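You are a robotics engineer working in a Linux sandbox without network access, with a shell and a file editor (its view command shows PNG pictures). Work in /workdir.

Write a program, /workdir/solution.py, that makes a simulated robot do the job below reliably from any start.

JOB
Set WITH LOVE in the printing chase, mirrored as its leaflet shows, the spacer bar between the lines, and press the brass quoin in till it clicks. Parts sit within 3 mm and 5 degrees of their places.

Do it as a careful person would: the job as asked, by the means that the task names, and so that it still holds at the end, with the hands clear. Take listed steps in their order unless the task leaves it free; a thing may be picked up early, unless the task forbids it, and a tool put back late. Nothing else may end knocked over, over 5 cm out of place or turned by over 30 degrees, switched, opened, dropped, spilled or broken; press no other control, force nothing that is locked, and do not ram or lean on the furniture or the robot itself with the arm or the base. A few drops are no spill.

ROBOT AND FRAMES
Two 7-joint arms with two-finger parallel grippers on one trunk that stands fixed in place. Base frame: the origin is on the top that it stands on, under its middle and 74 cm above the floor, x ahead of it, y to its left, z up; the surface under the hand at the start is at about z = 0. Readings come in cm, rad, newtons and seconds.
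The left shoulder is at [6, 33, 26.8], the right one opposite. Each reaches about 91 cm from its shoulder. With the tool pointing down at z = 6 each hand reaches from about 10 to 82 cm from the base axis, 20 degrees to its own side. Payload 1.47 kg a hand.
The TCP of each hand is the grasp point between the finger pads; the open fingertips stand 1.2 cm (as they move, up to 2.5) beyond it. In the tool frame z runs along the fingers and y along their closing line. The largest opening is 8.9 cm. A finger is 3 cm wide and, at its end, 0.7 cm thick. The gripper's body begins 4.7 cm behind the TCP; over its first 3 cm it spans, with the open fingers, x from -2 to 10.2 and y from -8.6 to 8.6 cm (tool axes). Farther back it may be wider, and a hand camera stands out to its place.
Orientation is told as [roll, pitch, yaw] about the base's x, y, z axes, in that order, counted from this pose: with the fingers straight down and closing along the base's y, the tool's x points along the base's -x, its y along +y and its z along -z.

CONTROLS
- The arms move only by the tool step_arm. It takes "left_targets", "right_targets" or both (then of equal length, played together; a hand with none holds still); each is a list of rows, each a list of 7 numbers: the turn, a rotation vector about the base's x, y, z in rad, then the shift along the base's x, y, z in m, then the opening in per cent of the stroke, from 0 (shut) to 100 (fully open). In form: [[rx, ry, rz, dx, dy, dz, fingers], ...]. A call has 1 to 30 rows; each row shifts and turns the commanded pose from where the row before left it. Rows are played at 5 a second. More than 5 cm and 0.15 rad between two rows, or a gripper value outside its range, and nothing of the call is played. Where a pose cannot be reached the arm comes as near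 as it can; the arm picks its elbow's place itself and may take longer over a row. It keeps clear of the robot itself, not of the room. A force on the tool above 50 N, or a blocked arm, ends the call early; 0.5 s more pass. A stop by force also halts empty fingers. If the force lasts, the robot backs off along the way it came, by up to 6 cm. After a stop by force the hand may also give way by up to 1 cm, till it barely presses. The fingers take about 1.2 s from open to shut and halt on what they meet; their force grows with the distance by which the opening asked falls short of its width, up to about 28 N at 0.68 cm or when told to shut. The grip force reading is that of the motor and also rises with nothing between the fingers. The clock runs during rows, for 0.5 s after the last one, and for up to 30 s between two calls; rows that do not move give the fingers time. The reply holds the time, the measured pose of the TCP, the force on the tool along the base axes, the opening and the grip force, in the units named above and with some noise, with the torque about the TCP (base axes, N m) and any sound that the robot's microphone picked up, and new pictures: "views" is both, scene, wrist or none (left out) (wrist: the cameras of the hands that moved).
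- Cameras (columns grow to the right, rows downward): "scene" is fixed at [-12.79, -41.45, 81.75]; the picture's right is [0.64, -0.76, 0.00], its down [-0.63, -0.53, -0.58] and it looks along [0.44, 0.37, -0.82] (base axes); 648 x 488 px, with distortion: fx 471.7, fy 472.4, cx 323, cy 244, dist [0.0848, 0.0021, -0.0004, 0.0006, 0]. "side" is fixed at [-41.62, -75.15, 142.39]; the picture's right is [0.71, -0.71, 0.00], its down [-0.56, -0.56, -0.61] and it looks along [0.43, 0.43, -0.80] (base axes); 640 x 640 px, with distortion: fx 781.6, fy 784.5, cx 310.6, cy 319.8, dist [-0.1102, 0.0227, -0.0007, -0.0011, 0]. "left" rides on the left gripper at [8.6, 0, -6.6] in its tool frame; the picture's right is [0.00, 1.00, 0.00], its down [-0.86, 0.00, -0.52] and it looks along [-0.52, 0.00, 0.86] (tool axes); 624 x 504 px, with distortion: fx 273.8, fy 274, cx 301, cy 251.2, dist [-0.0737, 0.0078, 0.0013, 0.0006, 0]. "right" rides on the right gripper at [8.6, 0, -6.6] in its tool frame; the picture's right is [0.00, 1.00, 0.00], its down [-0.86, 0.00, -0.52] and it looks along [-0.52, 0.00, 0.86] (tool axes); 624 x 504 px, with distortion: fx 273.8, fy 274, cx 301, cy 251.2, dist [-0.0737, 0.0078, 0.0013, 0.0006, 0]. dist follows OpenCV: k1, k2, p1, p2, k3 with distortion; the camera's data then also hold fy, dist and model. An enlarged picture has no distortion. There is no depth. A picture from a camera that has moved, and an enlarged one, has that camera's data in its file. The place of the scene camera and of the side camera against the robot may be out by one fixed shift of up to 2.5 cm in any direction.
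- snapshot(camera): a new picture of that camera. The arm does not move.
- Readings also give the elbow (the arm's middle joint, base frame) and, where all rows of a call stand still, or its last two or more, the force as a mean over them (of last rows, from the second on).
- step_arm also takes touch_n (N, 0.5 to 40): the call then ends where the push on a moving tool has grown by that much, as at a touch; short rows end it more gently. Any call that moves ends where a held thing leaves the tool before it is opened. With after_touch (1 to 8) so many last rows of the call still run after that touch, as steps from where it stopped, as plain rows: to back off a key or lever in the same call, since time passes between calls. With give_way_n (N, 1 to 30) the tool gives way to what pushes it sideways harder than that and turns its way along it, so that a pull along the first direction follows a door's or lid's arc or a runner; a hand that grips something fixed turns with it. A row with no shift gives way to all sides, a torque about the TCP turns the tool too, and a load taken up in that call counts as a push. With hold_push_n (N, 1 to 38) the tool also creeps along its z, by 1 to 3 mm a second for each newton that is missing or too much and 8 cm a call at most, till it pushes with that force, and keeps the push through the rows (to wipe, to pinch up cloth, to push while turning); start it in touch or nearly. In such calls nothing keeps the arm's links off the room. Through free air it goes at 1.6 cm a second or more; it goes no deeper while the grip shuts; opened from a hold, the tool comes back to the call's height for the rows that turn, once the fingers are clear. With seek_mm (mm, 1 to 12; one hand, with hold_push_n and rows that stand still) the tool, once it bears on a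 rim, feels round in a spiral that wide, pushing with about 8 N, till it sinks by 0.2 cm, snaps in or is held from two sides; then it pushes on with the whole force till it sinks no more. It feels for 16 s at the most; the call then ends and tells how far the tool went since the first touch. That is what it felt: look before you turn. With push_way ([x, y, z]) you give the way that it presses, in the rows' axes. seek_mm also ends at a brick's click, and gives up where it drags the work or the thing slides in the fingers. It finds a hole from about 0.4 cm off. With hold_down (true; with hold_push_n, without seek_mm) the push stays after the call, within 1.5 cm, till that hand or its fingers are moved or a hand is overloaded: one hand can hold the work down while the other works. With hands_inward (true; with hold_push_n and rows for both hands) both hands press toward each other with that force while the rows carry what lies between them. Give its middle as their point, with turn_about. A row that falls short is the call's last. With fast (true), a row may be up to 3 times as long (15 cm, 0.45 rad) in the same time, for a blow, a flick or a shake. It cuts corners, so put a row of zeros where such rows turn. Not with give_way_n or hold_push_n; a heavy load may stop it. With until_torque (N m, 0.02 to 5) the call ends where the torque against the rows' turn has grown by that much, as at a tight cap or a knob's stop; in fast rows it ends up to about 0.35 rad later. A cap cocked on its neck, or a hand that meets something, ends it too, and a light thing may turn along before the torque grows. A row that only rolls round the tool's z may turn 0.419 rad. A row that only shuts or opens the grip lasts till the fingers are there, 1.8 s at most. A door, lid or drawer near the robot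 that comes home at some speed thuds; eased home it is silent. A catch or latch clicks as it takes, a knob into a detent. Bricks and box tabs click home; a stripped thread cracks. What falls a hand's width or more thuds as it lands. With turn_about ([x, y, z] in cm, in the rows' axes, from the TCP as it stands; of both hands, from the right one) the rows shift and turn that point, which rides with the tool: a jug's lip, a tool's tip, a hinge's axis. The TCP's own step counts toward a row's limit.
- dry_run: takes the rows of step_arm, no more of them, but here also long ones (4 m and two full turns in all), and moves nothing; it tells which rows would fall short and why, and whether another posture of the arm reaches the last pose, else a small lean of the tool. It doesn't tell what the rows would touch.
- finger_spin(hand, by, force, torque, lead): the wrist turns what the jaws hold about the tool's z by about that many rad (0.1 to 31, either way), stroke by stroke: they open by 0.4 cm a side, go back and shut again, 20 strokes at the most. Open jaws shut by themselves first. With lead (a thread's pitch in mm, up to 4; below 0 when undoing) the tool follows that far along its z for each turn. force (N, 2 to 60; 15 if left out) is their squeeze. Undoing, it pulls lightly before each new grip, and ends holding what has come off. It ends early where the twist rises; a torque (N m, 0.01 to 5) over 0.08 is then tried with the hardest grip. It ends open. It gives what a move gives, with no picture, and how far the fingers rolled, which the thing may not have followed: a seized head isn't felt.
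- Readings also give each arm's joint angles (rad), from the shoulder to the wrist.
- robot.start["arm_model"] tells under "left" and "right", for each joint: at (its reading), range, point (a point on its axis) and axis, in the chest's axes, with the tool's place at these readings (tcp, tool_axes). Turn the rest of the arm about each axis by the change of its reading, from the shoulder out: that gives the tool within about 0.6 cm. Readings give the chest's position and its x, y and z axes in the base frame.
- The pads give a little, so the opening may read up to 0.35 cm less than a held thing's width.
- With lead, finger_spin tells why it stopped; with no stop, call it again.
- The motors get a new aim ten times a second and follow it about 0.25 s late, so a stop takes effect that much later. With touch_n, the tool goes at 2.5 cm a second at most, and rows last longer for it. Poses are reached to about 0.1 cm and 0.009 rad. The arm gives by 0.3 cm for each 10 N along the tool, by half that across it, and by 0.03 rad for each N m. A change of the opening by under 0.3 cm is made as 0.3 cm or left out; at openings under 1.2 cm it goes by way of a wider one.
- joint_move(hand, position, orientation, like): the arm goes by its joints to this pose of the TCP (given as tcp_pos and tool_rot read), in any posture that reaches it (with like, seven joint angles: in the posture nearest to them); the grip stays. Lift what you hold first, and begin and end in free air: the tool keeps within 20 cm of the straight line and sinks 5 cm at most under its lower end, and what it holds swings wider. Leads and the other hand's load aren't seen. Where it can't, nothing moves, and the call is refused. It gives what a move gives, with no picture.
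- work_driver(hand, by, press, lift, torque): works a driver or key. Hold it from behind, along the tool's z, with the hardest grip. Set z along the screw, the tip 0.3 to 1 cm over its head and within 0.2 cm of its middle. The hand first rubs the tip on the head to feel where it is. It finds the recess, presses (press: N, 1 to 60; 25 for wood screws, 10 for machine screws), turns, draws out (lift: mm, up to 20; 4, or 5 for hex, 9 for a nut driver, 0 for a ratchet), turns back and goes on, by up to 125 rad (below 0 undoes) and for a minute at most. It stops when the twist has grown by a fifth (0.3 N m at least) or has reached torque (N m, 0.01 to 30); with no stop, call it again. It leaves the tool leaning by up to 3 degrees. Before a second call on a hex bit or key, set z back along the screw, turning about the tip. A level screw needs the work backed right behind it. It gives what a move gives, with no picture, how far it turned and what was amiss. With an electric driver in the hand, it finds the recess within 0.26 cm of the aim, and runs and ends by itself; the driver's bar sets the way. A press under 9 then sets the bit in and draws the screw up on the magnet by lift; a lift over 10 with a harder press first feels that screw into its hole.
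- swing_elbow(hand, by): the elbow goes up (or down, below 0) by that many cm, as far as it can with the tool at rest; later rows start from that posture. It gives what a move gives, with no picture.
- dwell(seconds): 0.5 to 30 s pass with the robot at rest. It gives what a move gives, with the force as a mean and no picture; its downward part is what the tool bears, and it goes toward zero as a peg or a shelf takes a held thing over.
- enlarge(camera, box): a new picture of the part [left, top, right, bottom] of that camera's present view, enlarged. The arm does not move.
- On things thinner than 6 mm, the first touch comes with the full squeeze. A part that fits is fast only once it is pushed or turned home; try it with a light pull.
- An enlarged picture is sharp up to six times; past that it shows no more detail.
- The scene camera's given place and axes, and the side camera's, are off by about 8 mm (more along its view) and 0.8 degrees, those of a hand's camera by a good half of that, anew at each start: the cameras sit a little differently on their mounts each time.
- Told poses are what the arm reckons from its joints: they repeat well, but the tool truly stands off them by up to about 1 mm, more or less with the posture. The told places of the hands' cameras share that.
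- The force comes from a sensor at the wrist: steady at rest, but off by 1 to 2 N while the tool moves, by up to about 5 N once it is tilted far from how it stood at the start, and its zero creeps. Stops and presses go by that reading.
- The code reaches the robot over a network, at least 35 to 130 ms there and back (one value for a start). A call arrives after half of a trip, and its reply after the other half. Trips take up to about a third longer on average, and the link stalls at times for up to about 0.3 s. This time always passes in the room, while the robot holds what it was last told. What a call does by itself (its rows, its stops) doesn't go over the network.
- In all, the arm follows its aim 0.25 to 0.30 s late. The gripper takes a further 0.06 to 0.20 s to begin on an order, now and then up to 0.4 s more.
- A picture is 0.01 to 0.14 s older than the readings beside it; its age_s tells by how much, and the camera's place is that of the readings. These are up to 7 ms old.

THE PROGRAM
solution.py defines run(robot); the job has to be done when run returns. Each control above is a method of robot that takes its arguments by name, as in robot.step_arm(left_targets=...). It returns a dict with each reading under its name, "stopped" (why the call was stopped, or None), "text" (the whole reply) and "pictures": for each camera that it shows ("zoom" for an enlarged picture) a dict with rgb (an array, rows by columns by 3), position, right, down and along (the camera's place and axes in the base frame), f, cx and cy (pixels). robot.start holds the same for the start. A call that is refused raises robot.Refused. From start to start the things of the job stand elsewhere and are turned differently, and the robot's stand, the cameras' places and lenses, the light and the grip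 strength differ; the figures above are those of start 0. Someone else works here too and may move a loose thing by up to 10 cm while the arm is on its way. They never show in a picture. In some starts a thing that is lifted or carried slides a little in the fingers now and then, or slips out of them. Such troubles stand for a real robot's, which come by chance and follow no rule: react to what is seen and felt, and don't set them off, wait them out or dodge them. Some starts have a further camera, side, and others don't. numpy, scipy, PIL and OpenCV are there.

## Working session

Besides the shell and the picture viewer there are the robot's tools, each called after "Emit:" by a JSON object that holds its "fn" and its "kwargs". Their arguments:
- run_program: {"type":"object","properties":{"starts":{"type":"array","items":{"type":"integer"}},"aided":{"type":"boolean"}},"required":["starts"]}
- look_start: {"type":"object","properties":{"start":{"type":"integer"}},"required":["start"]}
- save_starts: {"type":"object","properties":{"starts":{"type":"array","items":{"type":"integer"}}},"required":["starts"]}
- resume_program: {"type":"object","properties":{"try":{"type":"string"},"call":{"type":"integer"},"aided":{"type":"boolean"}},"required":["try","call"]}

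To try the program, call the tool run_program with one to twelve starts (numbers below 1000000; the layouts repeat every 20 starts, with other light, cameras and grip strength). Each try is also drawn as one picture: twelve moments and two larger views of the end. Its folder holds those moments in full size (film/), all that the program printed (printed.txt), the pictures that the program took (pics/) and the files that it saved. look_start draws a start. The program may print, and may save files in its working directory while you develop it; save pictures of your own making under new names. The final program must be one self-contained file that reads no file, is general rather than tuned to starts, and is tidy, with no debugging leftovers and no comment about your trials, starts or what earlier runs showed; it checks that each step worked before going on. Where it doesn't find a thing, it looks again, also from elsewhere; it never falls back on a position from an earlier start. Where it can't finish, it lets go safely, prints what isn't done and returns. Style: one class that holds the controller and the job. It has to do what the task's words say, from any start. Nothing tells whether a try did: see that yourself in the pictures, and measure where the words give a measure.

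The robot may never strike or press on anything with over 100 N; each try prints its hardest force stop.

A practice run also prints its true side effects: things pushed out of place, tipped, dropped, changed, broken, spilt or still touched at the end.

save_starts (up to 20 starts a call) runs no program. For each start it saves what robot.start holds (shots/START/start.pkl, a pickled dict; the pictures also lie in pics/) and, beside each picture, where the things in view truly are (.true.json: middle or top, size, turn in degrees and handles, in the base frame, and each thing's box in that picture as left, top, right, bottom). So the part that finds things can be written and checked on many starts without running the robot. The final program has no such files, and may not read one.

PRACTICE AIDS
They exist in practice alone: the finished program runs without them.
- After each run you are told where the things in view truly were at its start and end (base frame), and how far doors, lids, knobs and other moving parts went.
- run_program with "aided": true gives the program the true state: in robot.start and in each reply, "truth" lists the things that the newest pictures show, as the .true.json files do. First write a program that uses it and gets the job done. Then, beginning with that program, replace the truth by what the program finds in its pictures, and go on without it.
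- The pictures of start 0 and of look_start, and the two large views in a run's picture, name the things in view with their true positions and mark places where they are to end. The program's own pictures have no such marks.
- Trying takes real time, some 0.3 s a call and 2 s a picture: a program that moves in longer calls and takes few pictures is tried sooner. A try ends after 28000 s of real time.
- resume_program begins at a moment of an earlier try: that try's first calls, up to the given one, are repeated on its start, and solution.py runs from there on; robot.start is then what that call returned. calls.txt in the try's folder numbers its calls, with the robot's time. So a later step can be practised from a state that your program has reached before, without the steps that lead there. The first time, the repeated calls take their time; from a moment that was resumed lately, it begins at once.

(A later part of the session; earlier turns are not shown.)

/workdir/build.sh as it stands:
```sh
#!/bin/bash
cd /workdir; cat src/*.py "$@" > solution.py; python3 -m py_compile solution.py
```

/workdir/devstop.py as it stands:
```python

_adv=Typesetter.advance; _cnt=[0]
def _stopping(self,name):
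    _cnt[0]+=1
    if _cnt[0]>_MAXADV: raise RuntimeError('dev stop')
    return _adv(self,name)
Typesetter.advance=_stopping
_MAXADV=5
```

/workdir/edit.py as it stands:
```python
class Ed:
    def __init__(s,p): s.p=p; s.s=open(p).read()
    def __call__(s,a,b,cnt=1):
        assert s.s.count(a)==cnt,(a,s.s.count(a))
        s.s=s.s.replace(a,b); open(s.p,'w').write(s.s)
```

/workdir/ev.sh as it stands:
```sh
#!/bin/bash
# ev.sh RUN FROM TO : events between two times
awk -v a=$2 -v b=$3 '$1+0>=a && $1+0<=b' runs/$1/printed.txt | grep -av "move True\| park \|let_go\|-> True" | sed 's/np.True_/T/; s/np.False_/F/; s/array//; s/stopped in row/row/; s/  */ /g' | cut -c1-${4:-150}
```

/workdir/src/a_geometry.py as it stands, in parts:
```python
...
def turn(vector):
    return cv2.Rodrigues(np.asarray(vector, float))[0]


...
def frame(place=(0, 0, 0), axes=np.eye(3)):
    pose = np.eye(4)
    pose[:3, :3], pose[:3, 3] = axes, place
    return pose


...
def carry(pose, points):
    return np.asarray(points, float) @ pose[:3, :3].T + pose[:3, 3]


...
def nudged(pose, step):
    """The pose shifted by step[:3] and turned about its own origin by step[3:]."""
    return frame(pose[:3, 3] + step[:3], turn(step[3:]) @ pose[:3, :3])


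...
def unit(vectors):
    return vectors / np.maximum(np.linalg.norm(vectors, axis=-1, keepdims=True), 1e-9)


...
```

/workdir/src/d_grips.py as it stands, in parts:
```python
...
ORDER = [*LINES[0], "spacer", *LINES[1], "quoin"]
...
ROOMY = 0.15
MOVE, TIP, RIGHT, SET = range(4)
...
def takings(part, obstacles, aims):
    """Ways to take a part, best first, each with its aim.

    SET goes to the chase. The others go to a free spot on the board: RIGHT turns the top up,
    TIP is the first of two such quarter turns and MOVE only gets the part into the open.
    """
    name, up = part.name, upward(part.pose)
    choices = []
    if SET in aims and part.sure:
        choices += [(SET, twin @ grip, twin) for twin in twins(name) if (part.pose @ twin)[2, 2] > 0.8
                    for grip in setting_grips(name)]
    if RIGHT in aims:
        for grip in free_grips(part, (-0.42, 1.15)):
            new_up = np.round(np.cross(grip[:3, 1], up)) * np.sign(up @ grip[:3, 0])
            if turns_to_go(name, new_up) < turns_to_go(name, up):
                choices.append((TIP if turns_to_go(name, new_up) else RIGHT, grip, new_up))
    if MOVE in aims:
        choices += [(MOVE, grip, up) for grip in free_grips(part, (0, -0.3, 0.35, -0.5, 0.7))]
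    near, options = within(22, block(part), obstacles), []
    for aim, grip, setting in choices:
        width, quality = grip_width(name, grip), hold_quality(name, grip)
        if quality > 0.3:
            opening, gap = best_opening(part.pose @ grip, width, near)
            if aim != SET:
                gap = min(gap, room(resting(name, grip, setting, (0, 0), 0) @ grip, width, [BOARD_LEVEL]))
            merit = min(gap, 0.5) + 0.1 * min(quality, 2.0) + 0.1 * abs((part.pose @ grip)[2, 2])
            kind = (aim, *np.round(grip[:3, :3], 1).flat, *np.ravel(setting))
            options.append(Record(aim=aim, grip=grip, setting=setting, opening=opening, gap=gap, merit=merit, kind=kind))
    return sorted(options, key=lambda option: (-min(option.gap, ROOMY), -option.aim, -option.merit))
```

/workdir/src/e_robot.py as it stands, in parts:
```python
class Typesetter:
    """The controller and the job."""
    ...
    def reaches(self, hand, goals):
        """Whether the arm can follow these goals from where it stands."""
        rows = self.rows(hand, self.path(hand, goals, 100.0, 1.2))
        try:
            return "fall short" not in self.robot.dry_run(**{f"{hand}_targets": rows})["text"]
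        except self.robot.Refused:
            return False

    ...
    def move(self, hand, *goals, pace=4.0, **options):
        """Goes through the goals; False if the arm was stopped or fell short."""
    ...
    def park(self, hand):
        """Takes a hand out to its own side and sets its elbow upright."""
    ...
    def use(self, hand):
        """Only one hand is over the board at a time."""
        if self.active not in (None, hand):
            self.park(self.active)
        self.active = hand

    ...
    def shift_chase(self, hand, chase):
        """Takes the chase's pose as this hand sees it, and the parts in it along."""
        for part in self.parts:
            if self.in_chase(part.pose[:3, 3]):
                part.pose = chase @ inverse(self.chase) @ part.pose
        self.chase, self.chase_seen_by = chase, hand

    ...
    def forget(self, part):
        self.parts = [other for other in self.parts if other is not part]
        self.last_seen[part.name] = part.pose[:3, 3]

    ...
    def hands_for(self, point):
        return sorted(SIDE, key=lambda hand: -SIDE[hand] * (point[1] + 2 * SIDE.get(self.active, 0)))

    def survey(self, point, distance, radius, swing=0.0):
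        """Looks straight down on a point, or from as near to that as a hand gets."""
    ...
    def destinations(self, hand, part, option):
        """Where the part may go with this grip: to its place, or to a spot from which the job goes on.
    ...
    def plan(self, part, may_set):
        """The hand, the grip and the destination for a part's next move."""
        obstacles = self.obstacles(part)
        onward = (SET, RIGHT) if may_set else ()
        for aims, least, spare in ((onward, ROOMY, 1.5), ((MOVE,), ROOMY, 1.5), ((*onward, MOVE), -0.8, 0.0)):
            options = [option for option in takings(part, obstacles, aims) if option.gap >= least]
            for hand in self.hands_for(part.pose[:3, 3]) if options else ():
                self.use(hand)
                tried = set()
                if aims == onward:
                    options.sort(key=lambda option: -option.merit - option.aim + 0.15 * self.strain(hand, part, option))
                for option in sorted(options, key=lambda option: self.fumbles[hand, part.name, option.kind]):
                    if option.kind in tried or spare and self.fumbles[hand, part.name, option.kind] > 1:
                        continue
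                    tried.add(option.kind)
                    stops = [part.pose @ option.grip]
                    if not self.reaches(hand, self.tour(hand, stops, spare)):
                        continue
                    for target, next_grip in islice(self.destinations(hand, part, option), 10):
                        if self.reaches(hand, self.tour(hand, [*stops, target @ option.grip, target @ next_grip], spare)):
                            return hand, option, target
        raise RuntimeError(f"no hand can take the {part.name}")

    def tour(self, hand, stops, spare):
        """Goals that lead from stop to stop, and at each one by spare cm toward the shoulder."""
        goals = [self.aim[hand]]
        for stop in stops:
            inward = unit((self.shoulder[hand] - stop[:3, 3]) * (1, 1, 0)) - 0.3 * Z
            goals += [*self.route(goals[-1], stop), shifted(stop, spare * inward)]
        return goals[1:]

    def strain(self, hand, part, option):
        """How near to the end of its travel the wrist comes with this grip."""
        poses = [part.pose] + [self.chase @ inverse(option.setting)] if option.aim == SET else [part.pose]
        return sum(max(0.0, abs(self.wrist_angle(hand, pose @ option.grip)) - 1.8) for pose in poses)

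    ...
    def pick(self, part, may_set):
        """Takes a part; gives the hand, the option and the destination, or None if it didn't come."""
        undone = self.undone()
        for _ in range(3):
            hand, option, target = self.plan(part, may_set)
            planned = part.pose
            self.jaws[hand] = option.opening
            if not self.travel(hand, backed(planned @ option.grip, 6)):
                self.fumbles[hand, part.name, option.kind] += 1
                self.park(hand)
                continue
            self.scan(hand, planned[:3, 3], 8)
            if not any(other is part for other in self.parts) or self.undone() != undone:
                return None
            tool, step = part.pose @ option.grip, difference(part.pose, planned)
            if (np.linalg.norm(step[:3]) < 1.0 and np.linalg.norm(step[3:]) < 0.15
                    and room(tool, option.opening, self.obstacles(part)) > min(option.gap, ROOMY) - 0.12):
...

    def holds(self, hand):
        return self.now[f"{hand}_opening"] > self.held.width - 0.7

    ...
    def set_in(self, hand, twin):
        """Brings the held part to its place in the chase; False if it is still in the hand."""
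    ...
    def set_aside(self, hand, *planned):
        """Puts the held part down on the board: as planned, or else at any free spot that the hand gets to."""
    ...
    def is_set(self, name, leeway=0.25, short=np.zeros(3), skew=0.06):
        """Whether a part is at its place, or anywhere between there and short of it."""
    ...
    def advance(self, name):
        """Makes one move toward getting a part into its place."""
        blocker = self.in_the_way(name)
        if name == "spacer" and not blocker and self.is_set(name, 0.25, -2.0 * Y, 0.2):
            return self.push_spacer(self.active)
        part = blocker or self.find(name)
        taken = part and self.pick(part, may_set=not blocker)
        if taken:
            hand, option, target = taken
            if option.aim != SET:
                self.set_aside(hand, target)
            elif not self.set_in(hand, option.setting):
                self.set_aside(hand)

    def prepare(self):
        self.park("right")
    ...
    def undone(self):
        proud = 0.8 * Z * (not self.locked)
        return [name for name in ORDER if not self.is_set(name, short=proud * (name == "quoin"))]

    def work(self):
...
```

View /workdir/v/s.png

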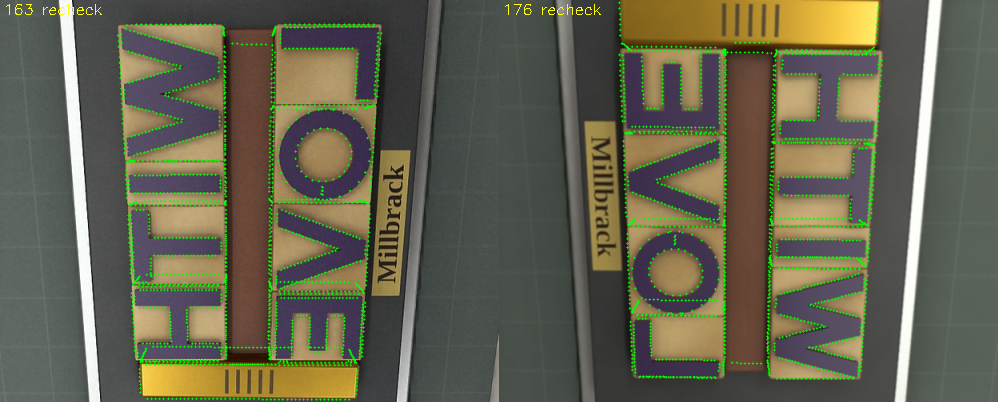

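```bash
cd /workdir && ./ev.sh 020_start502 463 560 | grep -av "recheck #.* off\|chase #" | awk '/DRY|travel failed/{n++; if(n>2) next} {print n, $0}' | tail -32; grep -a -c . runs/020_start502/calls.txt; awk '$2>=447 && $2<=470' runs/020_start502/calls.txt | awk '{print $4}' | uniq -c
```

```text
  463.8 move False at [-14.69 -9.63 7.14] miss [ 0.04 0. -1.39 0. 0. -0.11] F [-0.1, 0.1, 0.5] open 3.19
  463.8 held #115 True (F, ([0., 0., 0., 0., 0., 0.])) open 3.19
  463.8 set_in right [0. 0. 0.] yaw 180.0 tilt 0.0
1  463.8 DRY r rows 5 turn 0.9 at [15.5 17.76 8.6 ] 1: the arm would meet the other arm; short by 1.4 cm and 0.0 | other
2  463.8 travel failed right [22.36 1.42 8.53] yaw 90.0 tilt 0.1
2  463.8 held #116 True (F, ([0., 0., 0., 0., 0., 0.])) open 3.19
4  463.8 held #117 True (F, ([0., 0., 0., 0., 0., 0.])) open 3.19
6  463.8 held #118 True (F, ([0., 0., 0., 0., 0., 0.])) open 3.19
8  463.8 held #119 True (F, ([0., 0., 0., 0., 0., 0.])) open 3.19
8  463.8 -> False
8  463.8 set_aside right
56  463.8 held #120 True (F, ([0., 0., 0., 0., 0., 0.])) open 3.19
56  473.3 move False row 11 (right han at [-14.74 -9.63 4.54] miss [ 0. 0.05 0.21 0.12 0.05 -0. ] F [-0.3, 0.7, 1.1] open 3.19
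56  479.1 move False at [-14.76 -9.64 10.81] miss [ 0.01 0.05 -1.27 -0.01 0.16 0. ] F [-0.2, 0.5, 0.6] open 8.83
56  479.1 advance O
56  480.7 move False at [-14.75 -9.64 10.81] miss [ 0. -0.01 -1.12 0. 0. 0. ] F [-0.3, 0.3, 0.8] open 8.83
56  482.3 move False at [-14.74 -1.13 14.83] miss [-10. 72.78 -10.11 0.14 -0.02 119.7 ] F [-0.3, 0.6, 0.8] open 8.83
58  484.8 plan <O [15.74 17.59 1.76] yaw 139.9 tilt 0.0> (left, <aim3 open 4.8 gap 0.80 grip [-0.32 0. 2.84]>, [22.71 0.71 2.49] yaw -90.0 tilt 0.1)
58  503.1 held #125 True (F, ([0., 0., 0., 0., 0., 0.])) open 3.19
58  503.1 set_in left [0. 0. 0.] yaw 0.0 tilt 0.0
58  509.3 held #126 True (T, ([-0.01, -0.11, -0.01, 0.03, -0.75, -0.08])) open 3.19
58  513.7 move False row 9 (left hand) at [ 1.63 -2.77 6.41] miss [ 0.03 -0.01 0.21 0. 0. 0. ] F [-0.2, 0.1, 1.1] open 3.19
58  526.7 advance V
58  536.9 plan <V [ 27. -26.24 1.76] yaw 100.0 tilt 0.0> (right, <aim3 open 4.8 gap 0.80 grip [-0.36 0. 2.84]>, [22.72 3.71 2.45] yaw -90.0 tilt 0.2)
58  551.2 held #135 True (T, ([-0.11, 0.01, -0.01, -0.1 , -0.17, -0.02])) open 3.19
58  551.2 set_in right [0. 0. 0.] yaw 0.0 tilt 0.0
58  558.0 held #136 True (T, ([-0.05, -0.02, -0. , -0.12, -0.06, -0.01])) open 3.19
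593
      1 joint_move
      3 dry_run
      1 step_arm
      2 enlarge
      5 step_arm
      1 enlarge
      1 dry_run
      1 enlarge
      1 dry_run
      1 enlarge
      1 dry_run
      1 enlarge
      1 dry_run
      1 enlarge
     24 dry_run
      1 enlarge
```

```bash
cd /workdir && cat > /tmp/e1.py <<'EOF'
from edit import Ed
rep=Ed('src/e_robot.py')
rep('''        proud = 0.8 * Z * (not self.locked)
        return [name for name in ORDER if not self.is_set(name, short=proud * (name == "quoin"))]
''','''        """The parts that aren't at their places. The quoin may stand proud till it is pressed; it pins the spacer."""
        slack = {"quoin": 0.8 * Z * (not self.locked), "spacer": -X if self.is_set("quoin", 1.0) else -0.1 * X}
        return [name for name in ORDER if not self.is_set(name, short=slack.get(name, np.zeros(3)))]
''')
rep('''        """The hand, the grip and the destination for a part's next move."""
        obstacles = self.obstacles(part)
        onward = (SET, RIGHT) if may_set else ()
        for aims, least, spare in ((onward, ROOMY, 1.5), ((MOVE,), ROOMY, 1.5), ((*onward, MOVE), -0.8, 0.0)):
            options = [option for option in takings(part, obstacles, aims) if option.gap >= least]
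            for hand in self.hands_for(part.pose[:3, 3]) if options else ():
                self.use(hand)
                tried = set()
                if aims == onward:
                    options.sort(key=lambda option: -option.merit - option.aim + 0.15 * self.strain(hand, part, option))
                for option in sorted(options, key=lambda option: self.fumbles[hand, part.name, option.kind]):
                    if option.kind in tried or spare and self.fumbles[hand, part.name, option.kind] > 1:
                        continue
                    tried.add(option.kind)
                    stops = [part.pose @ option.grip]
                    if not self.reaches(hand, self.tour(hand, stops, spare)):
                        continue
                    for target, next_grip in islice(self.destinations(hand, part, option), 10):
                        if self.reaches(hand, self.tour(hand, [*stops, target @ option.grip, target @ next_grip], spare)):
                            return hand, option, target
        raise RuntimeError(f"no hand can take the {part.name}")
''','''        """The hand, the grip and the destination for a part's next move: onward if that can be done with ease.

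        A hand that can't reach may do so once its arm has been parked and set upright.
        """
        onward = (SET, RIGHT) if may_set else ()
        for aims, least, spare in ((onward, ROOMY, 1.5), ((MOVE,), ROOMY, 1.5), ((*onward, MOVE), -0.8, 0.0)):
            options = [option for option in takings(part, self.obstacles(part), aims) if option.gap >= least]
            hands = self.hands_for(part.pose[:3, 3]) if options else []
            for hand in [hand for hand in hands[:1] if hand == self.active] + hands:
                self.use(hand)
                if aims == onward:
                    options.sort(key=lambda option: -option.merit - option.aim + 0.15 * self.strain(hand, part, option))
                for option, target in self.feasible(hand, part, options, spare):
                    return hand, option, target
                self.park(hand)
        raise RuntimeError(f"no hand can take the {part.name}")

    def feasible(self, hand, part, options, spare):
        """The options and destinations that this arm can follow; those that have failed before come last."""
        tried = set()
        for option in sorted(options, key=lambda option: self.fumbles[hand, part.name, option.kind]):
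            if option.kind in tried or spare and self.fumbles[hand, part.name, option.kind] > 1:
                continue
            tried.add(option.kind)
            start = part.pose @ option.grip
            if self.reaches(hand, self.tour(hand, [start], spare)):
                for target, next_grip in islice(self.destinations(hand, part, option), 10):
                    if self.reaches(hand, self.tour(hand, [start, target @ option.grip, target @ next_grip], spare)):
                        yield option, target
''')
rep('''            elif not self.set_in(hand, option.setting):
                self.set_aside(hand)
''','''            elif not self.set_in(hand, option.setting):
                self.fumbles[hand, name, option.kind] += 1
                self.set_aside(hand)
''')
EOF
python /tmp/e1.py && cat src/a_geometry.py
```

```text
"""Sets WITH LOVE in the printing chase and locks it with the quoin.

Lengths are in cm, angles in rad, poses are 4 x 4 matrices. The chase's frame has x to the
right and y away from its name plate, with z measured from the table. A part's frame sits in
its middle and is parallel to the chase's when the part is in its place.
"""
from collections import Counter
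from itertools import chain, combinations, islice, product
from types import SimpleNamespace as Record

import cv2
import numpy as np
from scipy.ndimage import gaussian_filter1d
from scipy.optimize import least_squares
from scipy.spatial.transform import Rotation

X, Y, Z = np.eye(3)
SIDE = {"left": 1, "right": -1}

# The chase and the board under it: half sizes and heights.
WELL = np.array([6.225, 4.09])
RIM = np.array([7.79, 5.65])
BED = np.array([9.0, 6.38])
BOARD = np.array([33.0, 12.0])
BOARD_MIDDLE = np.array([0.0, 2.0])
BOARD_Z, BED_Z, RIM_Z, TYPE_Z = 0.6, 1.3, 2.35, 3.63
NAME_PLATE = (-2.52, 2.52, -5.43, -4.41)
BRASS_STRIP = (-6.03, -4.93, -3.51, 3.51)
LEAFLET = (42.0, 31.0)

# The gripper, in the tool's frame.
STROKE = 8.89
FINGERS_DOWN = np.diag([-1.0, 1.0, -1.0])
CAMERA_PLACE = np.array([8.6, 0.0, -6.6])
CAMERA_AXES = np.array([[0, 1, 0], [-0.8556, 0, -0.5176], [-0.5176, 0, 0.8556]]).T


def turn(vector):
    return cv2.Rodrigues(np.asarray(vector, float))[0]


def turn_vector(matrix):
    return Rotation.from_matrix(matrix[:3, :3]).as_rotvec()


def frame(place=(0, 0, 0), axes=np.eye(3)):
    pose = np.eye(4)
    pose[:3, :3], pose[:3, 3] = axes, place
    return pose


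def inverse(pose):
    return frame(-pose[:3, :3].T @ pose[:3, 3], pose[:3, :3].T)


def carry(pose, points):
    return np.asarray(points, float) @ pose[:3, :3].T + pose[:3, 3]


def shifted(pose, by):
    return frame(pose[:3, 3] + by, pose[:3, :3])


def nudged(pose, step):
    """The pose shifted by step[:3] and turned about its own origin by step[3:]."""
    return frame(pose[:3, 3] + step[:3], turn(step[3:]) @ pose[:3, :3])


def difference(pose, other):
    """The step that nudges other into pose."""
    return np.r_[pose[:3, 3] - other[:3, 3], turn_vector(pose[:3, :3] @ other[:3, :3].T)]


def heading(pose):
    return np.arctan2(pose[1, 0], pose[0, 0])


def unit(vectors):
    return vectors / np.maximum(np.linalg.norm(vectors, axis=-1, keepdims=True), 1e-9)


def tool_axes(yaw, pitch=0.0):
    """Fingers down, then pitched (camera side up), then turned about the vertical."""
    return turn(yaw * Z) @ turn(pitch * Y) @ FINGERS_DOWN


def yaw_and_lean(tool):
    """Splits a tool's orientation into a turn about the vertical and a lean that follows it."""
    up = -tool[:3, 2]
    lean = unit(np.cross(Z, up)) * np.arccos(np.clip(up[2], -1, 1))
    return heading(turn(-lean) @ tool[:3, :3] @ FINGERS_DOWN), lean


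def box(pose, low, high):
    low, high = np.asarray(low, float), np.asarray(high, float)
    return pose @ frame((low + high) / 2), np.abs(high - low) / 2


def corners(solid):
    pose, half = solid
    return carry(pose, np.array(list(product((-1, 1), repeat=3))) * half)


def separation(boxes, others):
    """The gap from each box to each other one, below 0 where they overlap, and the way across it."""
    (a, half_a), (b, half_b) = (map(np.array, zip(*group)) for group in (boxes, others))
    shape = (len(a), len(b), 3, 3)
    axes_a = np.broadcast_to(a[:, None, :3, :3].swapaxes(2, 3), shape)
    axes_b = np.broadcast_to(b[None, :, :3, :3].swapaxes(2, 3), shape)
    crossed = np.cross(axes_a[:, :, :, None], axes_b[:, :, None]).reshape(*shape[:2], 9, 3)
    ways = unit(np.concatenate([axes_a, axes_b, crossed], axis=2))
    apart = ways @ (b[None, :, :3, 3] - a[:, None, :3, 3])[..., None]
    gaps = np.abs(apart[..., 0]) - (np.abs(ways @ axes_a.swapaxes(2, 3)) * half_a[:, None, None]).sum(-1)
    gaps -= (np.abs(ways @ axes_b.swapaxes(2, 3)) * half_b[None, :, None]).sum(-1)
    gaps[np.linalg.norm(ways, axis=-1) < 0.5] = -np.inf
    return gaps.max(-1), np.take_along_axis(ways * np.sign(apart), gaps.argmax(-1)[..., None, None], 2)[:, :, 0]


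def clearance(boxes, others):
    return separation(boxes, others)[0].min() if boxes and others else np.inf


def within(reach, solid, others):
    return [other for other, gap in zip(others, separation([solid], others)[0][0]) if gap < reach]


def in_front(eye, solid, others):
    """Those of the other boxes that may hide this one from the eye."""
    pose, half = solid
    return [other for other, way in zip(others, separation([solid], others)[1][0])
            if (eye - pose[:3, 3]) @ way > np.abs(way @ pose[:3, :3]) @ half]


def fingertip(opening):
    """How far the fingertips stand beyond the TCP; the fingers swing on 5.5 cm links."""
    return np.sqrt(5.5 ** 2 - (3.55 - (STROKE - opening) / 2) ** 2) - 3.0


def finger_boxes(tool, opening):
    """The pads and their backing."""
    tip, inner = fingertip(opening), opening / 2
    return [box(tool, (-width, side * inner, tip - 4.3), (width, side * (inner + depth), tip - short))
            for side in (-1, 1) for width, depth, short in ((1.55, 0.7, 0.0), (0.9, 1.25, 0.8))]


def hand_boxes(tool, opening):
    """The knuckles, the gripper's body, the wrist, the camera and its bracket."""
    tip, span = fingertip(opening), opening / 2 + 4.3
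    return [box(tool, low, high) for low, high in (
        ((-1.7, -span, -8.0), (1.7, span, tip - 4.2)), ((-2.0, -5.4, -13.0), (2.0, 5.4, -4.7)),
        ((-5.6, -4.6, -26.0), (4.6, 4.6, -7.7)), ((7.0, -1.7, -9.0), (10.4, 1.7, -4.7)),
        ((3.0, -1.2, -16.0), (10.0, 1.2, -8.0)))]


def chase_boxes(chase):
    """The bed and the four walls."""
    (well_x, well_y), (rim_x, rim_y) = WELL, RIM
    walls = [box(chase, (-rim_x, s * well_y, BED_Z), (rim_x, s * rim_y, RIM_Z)) for s in (-1, 1)]
    walls += [box(chase, (s * well_x, -rim_y, BED_Z), (s * rim_x, rim_y, RIM_Z)) for s in (-1, 1)]
    return [box(chase, (*-BED, BOARD_Z), (*BED, BED_Z))] + walls


def rectangle(left, right, near, far):
    return np.array([(left, near), (right, near), (right, far), (left, far)], float)


def centred(half):
    return rectangle(-half[0], half[0], -half[1], half[1])


def raised(outline, height):
    return np.c_[outline, np.full(len(outline), height)]


def along_outline(outline, spacing, margin):
    """Points along a counter-clockwise outline, with its direction and outward normal at each."""
    points, ways = [], []
    for start, end in zip(outline, np.roll(outline, -1, axis=0)):
        length = np.linalg.norm(end - start)
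        count = max(1, round((length - 2 * margin) / spacing))
        keep = min(margin / length, 0.5)
        shares = keep + (1 - 2 * keep) * (np.arange(count) + 0.5) / count
        points.append(start + shares[:, None] * (end - start))
        ways.append(np.tile((end - start) / length, (count, 1)))
    ways = raised(np.vstack(ways), 0.0)
    return np.vstack(points), ways, np.cross(ways, Z)
```

```bash
cd /workdir && cat src/b_pictures.py
```

```text
# ---------------------------------------------------------------- pictures

def project(view, points):
    local = carry(inverse(view.pose), points)
    return local[..., :2] / np.maximum(local[..., 2:], 0.3) * view.f + view.centre


def on_level(view, pixels, height):
    """Where the rays through these pixels meet a level plane."""
    flat = (np.asarray(pixels, float) - view.centre) / view.f
    rays = np.concatenate([flat, np.ones_like(flat[..., :1])], axis=-1) @ view.pose[:3, :3].T
    return view.pose[:3, 3] + rays * (height - view.pose[2, 3]) / np.minimum(rays[..., 2:], -1e-3)


def sample(image, pixels):
    """The image's values at these pixels, zero outside it."""
    where = np.float32(pixels).reshape(len(pixels), -1, 2)
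    values = cv2.remap(image, where, None, cv2.INTER_LINEAR)
    return values.reshape(pixels.shape[:-1] + image.shape[2:])


def paint(image, pixels, value):
    cv2.fillPoly(image, [np.int32(np.round(pixels * 8))], value, shift=3)


def open_view(view, boxes):
    """1 where none of these boxes fills the picture, else 0."""
    free = np.ones(view.rgb.shape[:2], np.float32)
    border = np.float32(rectangle(-2, free.shape[1] + 2, -2, free.shape[0] + 2))
    for solid in boxes:
        points = corners(solid)
        depths = carry(inverse(view.pose), points)[:, 2] - 1.5
        cuts = [points[i] + (points[k] - points[i]) * depths[i] / (depths[i] - depths[k])
                for i, k in combinations(range(8), 2) if depths[i] * depths[k] < 0]
        if cuts or depths[0] > 0:
            hull = cv2.convexHull(np.float32(project(view, [*points[depths > 0], *cuts])))
            area, shown = cv2.intersectConvexConvex(hull, border)
            if area > 0:
                paint(free, shown[:, 0], 0)
    return free


def tints(rgb):
    """Redness and yellowness, as log ratios that don't depend on the brightness."""
    logs = np.log(cv2.GaussianBlur(np.float32(rgb), (0, 0), 0.7) + 8)
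    return logs[..., :2] - logs[..., 1:]


def cross_sections(view, image, points, ways, outward, offsets):
    """The image across each edge point, from inside to outside, with the pixels and normals."""
    pixels = project(view, points)
    tangents = unit(project(view, points + 0.01 * ways) - pixels)
    normals = tangents[:, ::-1] * (1, -1)
    normals *= np.where(((project(view, points + 0.01 * outward) - pixels) * normals).sum(1) < 0, -1, 1)[:, None]
    across = pixels[:, None] + offsets[:, None] * normals[:, None]
    return sum(sample(image, across + k * tangents[:, None]) for k in (-1.5, 0, 1.5)) / 3, pixels, normals


def peaks(curves, offsets):
    """Place and height of each curve's top; the height is 0 where the top is at an end."""
    rows, best = np.arange(len(curves)), curves.argmax(1)
    middle = np.clip(best, 1, curves.shape[1] - 2)
    before, top, after = (curves[rows, middle + k] for k in (-1, 0, 1))
    fine = np.clip((after - before) / np.maximum(2 * (2 * top - before - after), 1e-9), -0.5, 0.5)
    return offsets[middle] + fine * (offsets[1] - offsets[0]), np.where(best == middle, top, 0)


def settle(pose, sightings, prior, spread, scatter):
    """Moves a pose till its edge points lie on the edges seen.

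    A sighting is (view, points in the pose's frame, pixels seen, normals). spread tells how far
    the pose may stray from prior, scatter (cm) from where on an edge counts as a wrong one.
    Gives the pose and each point's miss in cm.
    """
    for _ in range(4):
        slopes, misses = [], []
        for view, points, seen, normals in sightings:
            world = carry(pose, points)
            local = carry(inverse(view.pose), world)
            flat = local[:, :2] / local[:, 2:]
            way = np.c_[normals, -(normals * flat).sum(1)] @ view.pose[:3, :3].T
            slopes.append(np.c_[way, np.cross(world - pose[:3, 3], way)])
            misses.append((((seen - view.centre) / view.f - flat) * normals).sum(1) * local[:, 2])
        slopes, misses = np.vstack(slopes), np.concatenate(misses)
        weights = 1 / (1 + (misses / scatter) ** 2) ** 2 / (3 * scatter) ** 2
        hold = np.diag(1 / np.square(spread)) if np.ndim(spread) == 1 else spread
        step = np.linalg.solve(slopes.T @ (slopes * weights[:, None]) + hold,
                               slopes.T @ (weights * misses) + hold @ difference(prior, pose))
        pose = nudged(pose, step)
    return pose, misses - slopes @ step


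# ---------------------------------------------------------------- the chase in a picture

def spot_chase(view, near, span, yaws):
    """The pose within span of a point that looks most like the chase, and how well it does."""
    scale, pad = 5, 12
    ticks = np.arange(-(span + pad) * scale, (span + pad) * scale + 1) / scale
    plan = np.stack([*np.meshgrid(ticks + near[0], ticks + near[1]), np.full((len(ticks),) * 2, RIM_Z)], -1)
    pixels = project(view, plan)
    light = np.log(cv2.blur(np.float32(view.rgb).mean(2), (3, 3)) + 20)
    tint = tints(view.rgb)
    image = sample(np.dstack([light, tint[..., 1] - 0.5 * tint[..., 0]]), pixels)
    free = sample(open_view(view, view.fingers), pixels) > 0.99
    image[~free] = np.median(image[free], axis=0)
    eye = view.pose[:3, 3]

    def drawn(outline, height, yaw):
        points = raised(outline, height) @ turn(yaw * Z).T + np.r_[near[:2], 0]
        points += (eye - points) * (RIM_Z - height) / (eye[2] - height)
        return np.float32((points[:, :2] - near[:2] + pad) * scale)

    best = (-1.0, None)
    for yaw in yaws:
        pattern = np.zeros((2 * pad * scale + 1,) * 2 + (2,), np.float32)
        rim, well = ([drawn(centred(half), z, yaw) for z in (BED_Z, RIM_Z)] for half in (RIM, WELL))
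        paint(pattern, drawn(centred(BED), BED_Z, yaw), (0.5, 0))
        paint(pattern, cv2.convexHull(np.vstack(rim))[:, 0], (-0.5, 0))
        paint(pattern, cv2.intersectConvexConvex(*well)[1][:, 0], (0.7, 0))
        paint(pattern, drawn(rectangle(*BRASS_STRIP), BED_Z, yaw), (0.3, 0.8))
        paint(pattern, drawn(rectangle(*NAME_PLATE), RIM_Z, yaw), (0.4, 0.7))
        _, score, _, where = cv2.minMaxLoc(cv2.matchTemplate(image, pattern, cv2.TM_CCOEFF_NORMED))
        if score > best[0]:
            best = (score, frame([*(np.array(where) / scale - span + near[:2]), 0], turn(yaw * Z)))
    return best[::-1]


def chase_edges(eye):
    """The chase's edges that show from a point in its frame, and how the picture changes across them."""
    edges = []
    for name, outline, height in (("well", centred(WELL), RIM_Z), ("rim", centred(RIM), RIM_Z),
                                  ("bed", centred(BED), BED_Z - 0.04), ("plate", rectangle(*NAME_PLATE), RIM_Z + 0.05),
                                  ("strip", rectangle(*BRASS_STRIP), BED_Z + 0.01)):
        flat, ways, outward = along_outline(outline, 0.25, 0.2)
        points = raised(flat, height)
        facing = ((eye - points) * outward).sum(1) / (eye[2] - height)
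        at_rim, at_bed = (np.abs(points + (eye - points) * (z - height) / (eye[2] - height))[:, :2]
                          for z in (RIM_Z, BED_Z))
        change = np.tile({"plate": (0.0, -1.0), "strip": (0.0, -1.0), "bed": (-1.0, 0.0)}.get(name, (1.0, 0.0)),
                         (len(points), 1))
        if name == "well":
            change[facing > 0] *= -1
            shows = (facing > 0) | (facing < -0.2)
        elif name == "rim":
            shows = (facing < 0) & (at_bed < BED - 0.2).all(1)
        elif name == "bed":
            shows = (at_rim > RIM + 0.2).any(1)
        else:
            shows = (at_rim < WELL - 0.15).all(1) | (name == "plate")
        edges.append([item[shows] for item in (points, ways, outward, change)])
    return [np.vstack(items) for items in zip(*edges)]


def fit_chase(view, chase, spread, hidden_by=(), reaches=(0.45, 0.25, 0.12, 0.08)):
    """The chase's pose from its edges in one picture, and the share of them that was found."""
    rgb = np.float32(view.rgb)
    image = np.dstack([rgb.mean(2), rgb[..., :2].mean(2) - rgb[..., 2], open_view(view, view.fingers + list(hidden_by))])
    prior, share = chase, 0.0
    for reach in reaches:
        points, ways, outward, change = chase_edges(carry(inverse(chase), view.pose[:3, 3]))
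        scale = view.f / np.linalg.norm(view.pose[:3, 3] - carry(chase, RIM_Z * Z))
        offsets = np.linspace(-1, 1, 25) * max(reach * scale, 3.0)
        axes = chase[:3, :3].T
        cuts, pixels, normals = cross_sections(view, image, carry(chase, points), ways @ axes, outward @ axes, offsets)
        rise = gaussian_filter1d((cuts[..., :2] * change[:, None]).sum(2), max(1.0, 0.8 / (offsets[1] - offsets[0])),
                                 axis=1, order=1, mode="nearest") / (offsets[1] - offsets[0])
        found, strength = peaks(rise, offsets)
        free = cuts[..., 2].min(1) > 0.99
        good = free & (strength > 2.0)
        if good.sum() < 30:
            return prior, 0.0
        seen = pixels + found[:, None] * normals
        chase, misses = settle(chase, [(view, points[good], seen[good], normals[good])], prior, spread, reach / 2.5)
        share = (np.abs(misses) < 0.05).sum() / free.sum()
    return chase, share


def find_chase(view, near, span, yaws, contents=()):
    """The chase's pose in a picture that shows most of it, or None. contents are boxes in its frame."""
    rough, _ = spot_chase(view, near, span, yaws)
    for offset in product((0, -0.6, 0.6), repeat=2):
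        start = shifted(rough, [*offset, 0])
        chase, share = fit_chase(view, start, np.repeat([1.0, 0.03], 3), [(start @ pose, half) for pose, half in contents])
        if share > 0.82:
            return chase
    return None


def board_colour(view, chase):
    """The colour that this camera gives the board, round the chase."""
    flat = np.vstack([along_outline(centred(BED + margin), 0.3, 0)[0] for margin in (1.5, 2.5, 3.5)])
    pixels = project(view, carry(chase, raised(flat, BOARD_Z)))
    return np.median(sample(view.rgb, pixels)[sample(open_view(view, view.fingers), pixels) > 0.99], axis=0)


def solve_mount(sights):
    """How a hand camera truly sits on its mount, and where the chase is for that hand.

    A sight is (the camera's told pose, the chase's pose in the camera's frame).
    """
    first = sights[0][0] @ sights[0][1]

    def unpack(values):
        return frame(values[:3], turn(values[3:6])), frame([*values[6:8], 0], turn(values[8] * Z))

    def misses(values):
        mount, chase = unpack(values)
        each = [difference(told @ mount @ seen, chase) / np.repeat([0.05, 0.003], 3) for told, seen in sights]
        return np.r_[np.ravel(each), values[:3] / 0.5, values[3:6] / 0.01]

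    start = np.r_[np.zeros(6), first[:2, 3], heading(first)]
    result = least_squares(misses, start, loss="soft_l1", f_scale=2.0)
    return (*unpack(result.x), np.median(np.abs(result.fun)))


# ---------------------------------------------------------------- the leaflet in two pictures

def matched_points(first, second):
    """The places of the details that two pictures have in common."""
    sift = cv2.SIFT_create(contrastThreshold=0.02)
    (keys, marks), (other_keys, other_marks) = (
        sift.detectAndCompute(cv2.cvtColor(view.rgb, cv2.COLOR_RGB2GRAY), np.uint8(open_view(view, view.fingers)))
        for view in (first, second))
    if min(len(keys), len(other_keys)) < 2:
        return np.zeros((0, 3))
    pairs = [best for best, rival in cv2.BFMatcher().knnMatch(marks, other_marks, 2) if best.distance < 0.8 * rival.distance]
    pixels = np.reshape([(keys[pair.queryIdx].pt, other_keys[pair.trainIdx].pt) for pair in pairs], (-1, 2, 2))
    one, other = (unit(np.c_[(pixels[:, k] - view.centre) / view.f, np.ones(len(pixels))]) @ view.pose[:3, :3].T
                  for k, view in enumerate((first, second)))
    baseline, normal = second.pose[:3, 3] - first.pose[:3, 3], np.cross(one, other)
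    lengths = (np.cross(baseline, other) * normal).sum(1) / np.maximum((normal ** 2).sum(1), 1e-9)
    meet = (np.abs(unit(normal) @ baseline) < 0.25) & (lengths > 15) & (lengths < 70)
    return (first.pose[:3, 3] + lengths[:, None] * one)[meet]


def find_leaflet(first, second):
    """The leaflet's sheet as a box, from the plane that its print lies in; None if there is none."""
    points = matched_points(first, second)
    points = points[points[:, 2] > 2.5]
    if len(points) < 25:
        return None
    trios = points[np.random.default_rng(0).integers(len(points), size=(400, 3))]
    normals = unit(np.cross(trios[:, 1] - trios[:, 0], trios[:, 2] - trios[:, 0]))
    near = np.abs(((points - trios[:, :1]) * normals[:, None]).sum(2)) < 0.3
    points = points[near[np.argmax(near.sum(1) * (np.abs(np.abs(normals[:, 2]) - 0.5) < 0.3))]]
    if len(points) < 25:
        return None
    middle = points.mean(0)
    front = np.linalg.svd(points - middle, full_matrices=False)[2][2]
    front *= np.sign(front[2])
    right = unit(np.cross(Z, front))
    up = np.cross(front, right)
    sheet = frame(middle - up * middle[2] / up[2], np.c_[right, up, front])
    along = (points - middle) @ right
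    slack = max(1.0, LEAFLET[0] - np.ptp(along))
    return box(sheet, (along.min() - slack, 0, -0.4), (along.max() + slack, LEAFLET[1], 0.1))
```

```bash
cd /workdir && cat > /tmp/e1.py <<'EOF'
from edit import Ed
rep=Ed('src/e_robot.py')
rep('''        raise RuntimeError(f"no hand can take the {part.name}")
''','''        return None, None, None
''')
rep('''            hand, option, target = self.plan(part, may_set)
            planned = part.pose
''','''            hand, option, target = self.plan(part, may_set)
            planned = part.pose
            if hand is None:
                return self.look_afresh(part)
''')
rep('''    def holds(self, hand):''','''    def look_afresh(self, part):
        """A part that no hand can take may have been misjudged: it is seen anew, from another side each time."""
        self.fumbles["reach", part.name] += 1
        if self.fumbles["reach", part.name] > 3:
            raise RuntimeError(f"no hand can take the {part.name}")
        self.forget(part)
        self.survey(part.pose[:3, 3], 22, 8, 0.7 * self.fumbles["reach", part.name])

    def holds(self, hand):''')
EOF
python /tmp/e1.py && cat > devmap.py <<'EOF'

def _work(self):
    self.prepare(); self.park(self.active); self.parts=[]
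    global _p
    _p=lambda *a:None
    pts=[(x,y) for y in (0,-10,-17,-22,-26,-30,-35,-41,-46) for x in (-3,2,7,12,16,19) if np.hypot(x-6,y+33)>8.5]
    lf=self.leaflet[0]; foot=carry(lf,(0,-self.leaflet[1][1],0))
    pts+=[tuple((foot-d*unit(lf[:3,2]*(-1,-1,0))+a*lf[:3,0])[:2].round(1)) for d in (2.2,4) for a in (-12,0)]
    for x,y in pts:
        out=[]
        for yaw in (0.3,1.1):
            part=Record(name='V',sure=True,pose=frame((x,y,1.165),turn(yaw*Z))); self.parts=[part]; t=self.now['time_s']
            h,o,_=self.plan(part,True)
            out.append('--' if h is None else '%s%d p%.1f'%(h[0],o.aim,np.arccos(-(part.pose@o.grip)[2,2])))
        print('MAP',x,y,out)
Typesetter.work=_work
EOF
./build.sh devlog.py devmap.py
```

```text
(no output)
```

Emit:
{"fn": "run_program", "kwargs": {"starts": [1], "aided": true}}

```text
start 1: the program ran to its end; ended at 809 s after 2756 calls; force stops 0; side effects: none; picture: runs/021_start1/film.png
truly, at the start (base frame, cm): wooden w letter middle [39.1, 33.3, 1.8], turned 78.0 degrees; wooden i letter middle [42.7, -4.0, 1.8], turned -90.0 degrees; wooden t letter middle [42.0, -29.2, 1.8], turned -36.0 degrees; wooden h letter middle [33.8, 35.5, 1.8], turned -83.0 degrees; wooden l letter middle [27.3, -28.8, 1.8], turned 159.0 degrees; wooden o letter middle [18.8, 18.1, 1.5], turned 76.0 degrees; wooden v letter middle [19.5, -8.7, 1.7], turned 80.0 degrees; wooden e letter middle [44.6, 20.1, 1.7], turned -121.0 degrees; brown spacer bar middle [40.0, -19.0, 1.3], turned -90.0 degrees; brass spring quoin middle [40.0, 25.0, 1.6], turned 0.0 degrees; wooden u letter middle [25.0, -19.3, 1.8], turned -88.0 degrees; iron printing chase middle [30.0, 3.0, 1.5], turned -90.0 degrees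; type project board middle [32.0, 3.0, 0.3], turned -90.0 degrees; greeting leaflet middle [61.0, -2.8, 13.3], turned -91.0 degrees; wooden y letter middle [25.0, 32.1, 1.8], turned -89.0 degrees
truly, at the end (base frame, cm): wooden w letter middle [39.1, 33.3, 1.8], turned 78.0 degrees; wooden i letter middle [42.7, -4.0, 1.8], turned -90.0 degrees; wooden t letter middle [42.0, -29.2, 1.8], turned -36.0 degrees; wooden h letter middle [33.8, 35.5, 1.8], turned -83.0 degrees; wooden l letter middle [27.3, -28.8, 1.8], turned 159.0 degrees; wooden o letter middle [18.8, 18.1, 1.5], turned 76.0 degrees; wooden v letter middle [19.5, -8.7, 1.7], turned 80.0 degrees; wooden e letter middle [44.6, 20.1, 1.7], turned -121.0 degrees; brown spacer bar middle [40.0, -19.0, 1.3], turned -90.0 degrees; brass spring quoin middle [40.0, 25.0, 1.6], turned 0.0 degrees; tea towel middle [39.5, -68.6, 1.6], its own corners [[37.0, -61.3, 0.1], [26.7, -70.9, 0.1], [51.2, -73.9, 0.4], [44.3, -57.0, 0.2]], 28% lying open; wooden y letter middle [25.0, 32.1, 1.8], turned -89.0 degrees; sealed card blank case middle [59.0, 76.0, 4.7], turned -93.0 degrees; wooden u letter middle [25.0, -19.3, 1.8], turned -88.0 degrees
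```

```bash
cd /workdir; grep -a "MAP\|Error" runs/021*/printed.txt | tr -d "[]'," | awk '{if($3!=y){printf "\ny=%s: ",$3; y=$3}; $1="";x=$2;$2="";$3=""; gsub(/^ +/,""); printf "x%s[%s] ",x,$0}'
```

```text
x-3[-- --] x2[-- --] x7[l0 p0.3 r0 p0.7] x12[r3 p0.0 r3 p0.0] x16[r3 p0.0 r3 p0.0] x19[r3 p0.0 r3 p0.0] 
y=-10: x-3[r0 p0.0 l3 p0.0] x2[r0 p0.0 r3 p0.0] x7[r3 p0.0 r3 p0.0] x12[r3 p0.0 r3 p0.0] x16[r3 p0.0 r3 p0.0] x19[r3 p0.0 r3 p0.0] 
y=-17: x-3[r0 p0.3 r0 p0.3] x2[r0 p0.3 r0 p0.3] x7[r0 p0.3 r0 p0.3] x12[r0 p0.3 r0 p0.3] x16[l3 p0.0 l3 p0.0] x19[r3 p0.0 r3 p0.0] 
y=-22: x-3[r0 p0.3 l0 p0.3] x2[r0 p0.3 l0 p0.3] x7[r0 p0.7 r0 p0.3] x12[r0 p0.3 r0 p0.3] x16[r0 p0.3 r0 p0.3] x19[r0 p0.3 r0 p0.3] 
y=-26: x-3[-- --] x12[-- r0 p0.5] x16[r0 p0.3 r0 p0.3] x19[r0 p0.3 r0 p0.3] 
y=-30: x-3[-- --] x16[r0 p0.5 --] x19[r0 p0.3 l0 p0.5] 
y=-35: x-3[-- --] x16[-- r0 p0.3] x19[r0 p0.3 r0 p0.3] 
y=-41: x-3[-- --] x2[-- --] x12[r0 p0.5 --] x16[r0 p0.3 r0 p0.3] x19[r0 p0.3 r0 p0.3] 
y=-46: x-3[r0 p0.3 r0 p0.3] x2[r0 p0.3 r0 p0.3] x7[r0 p0.3 r0 p0.3] x12[r0 p0.3 r0 p0.3] x16[r0 p0.3 r0 p0.3] x19[r0 p0.3 r0 p0.3] 
y=9.7: x49.1[l3 p0.0 l0 p0.0] 
y=-2.3: x48.8[r3 p0.0 r0 p0.0] 
y=9.8: x47.3[l3 p0.0 l3 p0.0] 
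y=-2.2: x47.0[r3 p0.0 r3 p0.0] 
```

```bash
cd /workdir && sed -i 's/free_grips(part, (0, -0.3, 0.35, -0.5, 0.7))/free_grips(part, (0, -0.3, 0.35, -0.5, 0.7, 1.1))/' src/d_grips.py && cat > devshift.py <<'EOF'

_prep0=Typesetter.prepare
def _prep2(self):
    _prep0(self); self.shift_chase(self.active,nudged(self.chase,np.array([-2.,6,0,0,0,0.25])))
Typesetter.prepare=_prep2
EOF
sed -i 's/_MAXADV=.*/_MAXADV=2/' devstop.py; T=$(grep -a "advance O" runs/020_start510/printed.txt | head -1 | awk '{print $1}'); python mkresume.py 020_start510 $T devstop.py devshift.py
```

```text
call 290
```

Emit:
{"fn": "resume_program", "kwargs": {"try": "020_start510", "call": 290, "aided": true}}

```text
start 510: the program ran to its end; ended at 522 s after 88 calls; force stops 0; side effects: none; picture: runs/022_start510/film.png
truly, at the start (base frame, cm): wooden w letter middle [42.8, 39.4, 1.2], turned -167.0 degrees; wooden i letter middle [43.4, -5.4, 1.8], turned 99.0 degrees; wooden t letter middle [20.3, -11.2, 1.8], turned -170.0 degrees; wooden h letter middle [30.7, 17.0, 1.8], turned -137.0 degrees; wooden l letter middle [23.1, -28.9, 1.8], turned -136.0 degrees; wooden o letter middle [22.5, 20.6, 1.8], turned -175.0 degrees; wooden v letter middle [29.4, -29.1, 1.8], turned -117.0 degrees; wooden e letter middle [41.4, 4.6, 1.8], turned -133.0 degrees; brown spacer bar middle [40.0, -19.0, 1.3], turned -90.0 degrees; brass spring quoin middle [40.0, 25.0, 1.6], turned 0.0 degrees; iron printing chase middle [30.0, 3.0, 1.5], turned -90.0 degrees; greeting leaflet middle [58.3, -3.2, 13.3], turned -87.0 degrees; type project board middle [32.0, 3.0, 0.3], turned -90.0 degrees; wooden u letter middle [25.0, -19.3, 1.8], turned -88.0 degrees; wooden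 y letter middle [25.0, 32.1, 1.8], turned -89.0 degrees
truly, at the end (base frame, cm): wooden w letter middle [32.5, -1.2, 2.5], turned -90.0 degrees; wooden i letter middle [32.5, 1.5, 2.5], turned 90.0 degrees; wooden t letter middle [32.5, 3.6, 2.5], turned -90.0 degrees; wooden h letter middle [32.5, 6.3, 2.5], turned 90.0 degrees; wooden l letter middle [27.7, -2.0, 2.5], turned -90.0 degrees; wooden o letter middle [27.7, 0.6, 2.5], turned -90.0 degrees; wooden v letter middle [27.7, 3.6, 2.5], turned -90.0 degrees; wooden e letter middle [41.4, 4.6, 1.8], turned -133.0 degrees; brown spacer bar middle [30.1, 2.2, 2.0], turned -90.0 degrees; brass spring quoin middle [40.0, 25.0, 1.6], turned 0.0 degrees; tea towel middle [39.5, -68.6, 1.6], its own corners [[37.0, -61.3, 0.1], [26.7, -70.9, 0.1], [51.2, -73.9, 0.4], [44.3, -57.0, 0.2]], 28% lying open; wooden y letter middle [25.0, 32.1, 1.8], turned -89.0 degrees; sealed card blank case middle [59.0, 76.0, 4.7], turned -93.0 degrees; wooden u letter middle [25.0, -19.3, 1.8], turned -88.0 degrees
```

```bash
cd /workdir && ./ev.sh $(ls runs | tail -1) 0 2000 | head -60;  tail -5 runs/$(ls runs | tail -1)/printed.txt | cut -c1-100
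```

```text
 410.4 advance O
 410.4 DRY l rows 7 turn 1.7 at [21.15 21.53 4.15] 7: the arm would meet the robot's body; short by 0.4 cm and | other
 410.4 plan <O [22.66 20.65 1.76] yaw 4.6 tilt 0.0> (left, <aim3 open 4.8 gap 0.80 grip [ 0.32 -0. 2.84]>, [26.4 6.13 2.45] yaw 104.5 tilt 0.2)
 425.9 held #2 True (T, ([ 0.14, 0.01, 0.02, 0.18, 0.68, -0.08])) open 3.18
 425.9 set_in left [0. 0. 0.] yaw 180.0 tilt 0.0
 431.9 held #3 True (T, ([ 0.06, 0.06, -0.01, 0.02, -0.39, 0.04])) open 3.18
 431.9 chase #4 False [28.13 9.03 -0.02] yaw -75.5 tilt 0.2
 431.9 overlook left
 435.6 chase #5 False [28.13 9.03 -0.02] yaw -75.5 tilt 0.2
 435.6 locate_chase left
 445.8 chase #8 True [30.17 3.02 -0.01] yaw -89.8 tilt 0.3
 448.6 held #9 True (T, ([ 0.01, 0.02, -0.05, 0.1 , 0.4 , 0.09])) open 3.18
 448.6 chase #10 True [30.16 2.99 0.01] yaw -89.8 tilt 0.2
 454.0 move False row 9 (left hand) at [ 1.44 -2.84 6.4 ] miss [ 0.04 -0. 0.24 0.11 0. -0.11] F [0.8, 0.6, 1.0] open 3.18
 467.1 chase #11 True [30.19 3.02 -0.02] yaw -89.8 tilt 0.2
 467.1 recheck #12 spacer off [-0.06 0.02 -0. 0.24 0.05 0.1 ]
 467.1 recheck #13 L off [-0.02 0.03 0. 0.14 -0.1 0.1 ]
 467.1 recheck #14 O off [-0.01 0.03 -0. 0.14 -0.1 0.15]
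 467.1 advance V
 475.5 plan <V [ 29.54 -29.13 1.76] yaw -117.3 tilt 0.0> (right, <aim3 open 4.8 gap 0.80 grip [-0.36 0. 2.84]>, [27.78 3.67 2.45] yaw -89.8 tilt 0.2)
 488.8 held #18 True (T, ([-0.11, -0.01, -0.02, -0.08, -0.84, -0.11])) open 3.18
 488.8 set_in right [0. 0. 0.] yaw 0.0 tilt 0.0
 493.8 held #19 True (T, ([ 0.04, 0.05, -0. , -0.12, 0.47, 0.01])) open 3.18
 493.8 chase #20 True [29.98 2.99 0.05] yaw -89.9 tilt 0.3
 499.1 move False row 9 (right hand at [-1.49 -2.7 6.33] miss [-0.01 0.02 0.15 0. -0.11 0. ] F [0.4, -0.3, 0.9] open 3.18
 512.2 chase #21 True [30. 2.97 0.04] yaw -89.9 tilt 0.3
 512.2 recheck #22 spacer off [-0.06 0.02 -0. 0.24 0.05 0.1 ]
 512.2 recheck #23 O off [-0. 0.06 -0.01 0.29 0.06 0.04]
 512.2 recheck #24 V off [ 0. 0.06 -0.01 0.29 0.06 0. ]
Stopped: dev stop.
Not set: E, quoin - the quoin is not locked.
cpu 18 views 26
 
Stopped: dev stop.
 512.2  park right
Not set: E, quoin - the quoin is not locked.
cpu 18 views 26
                                                                                                    
```

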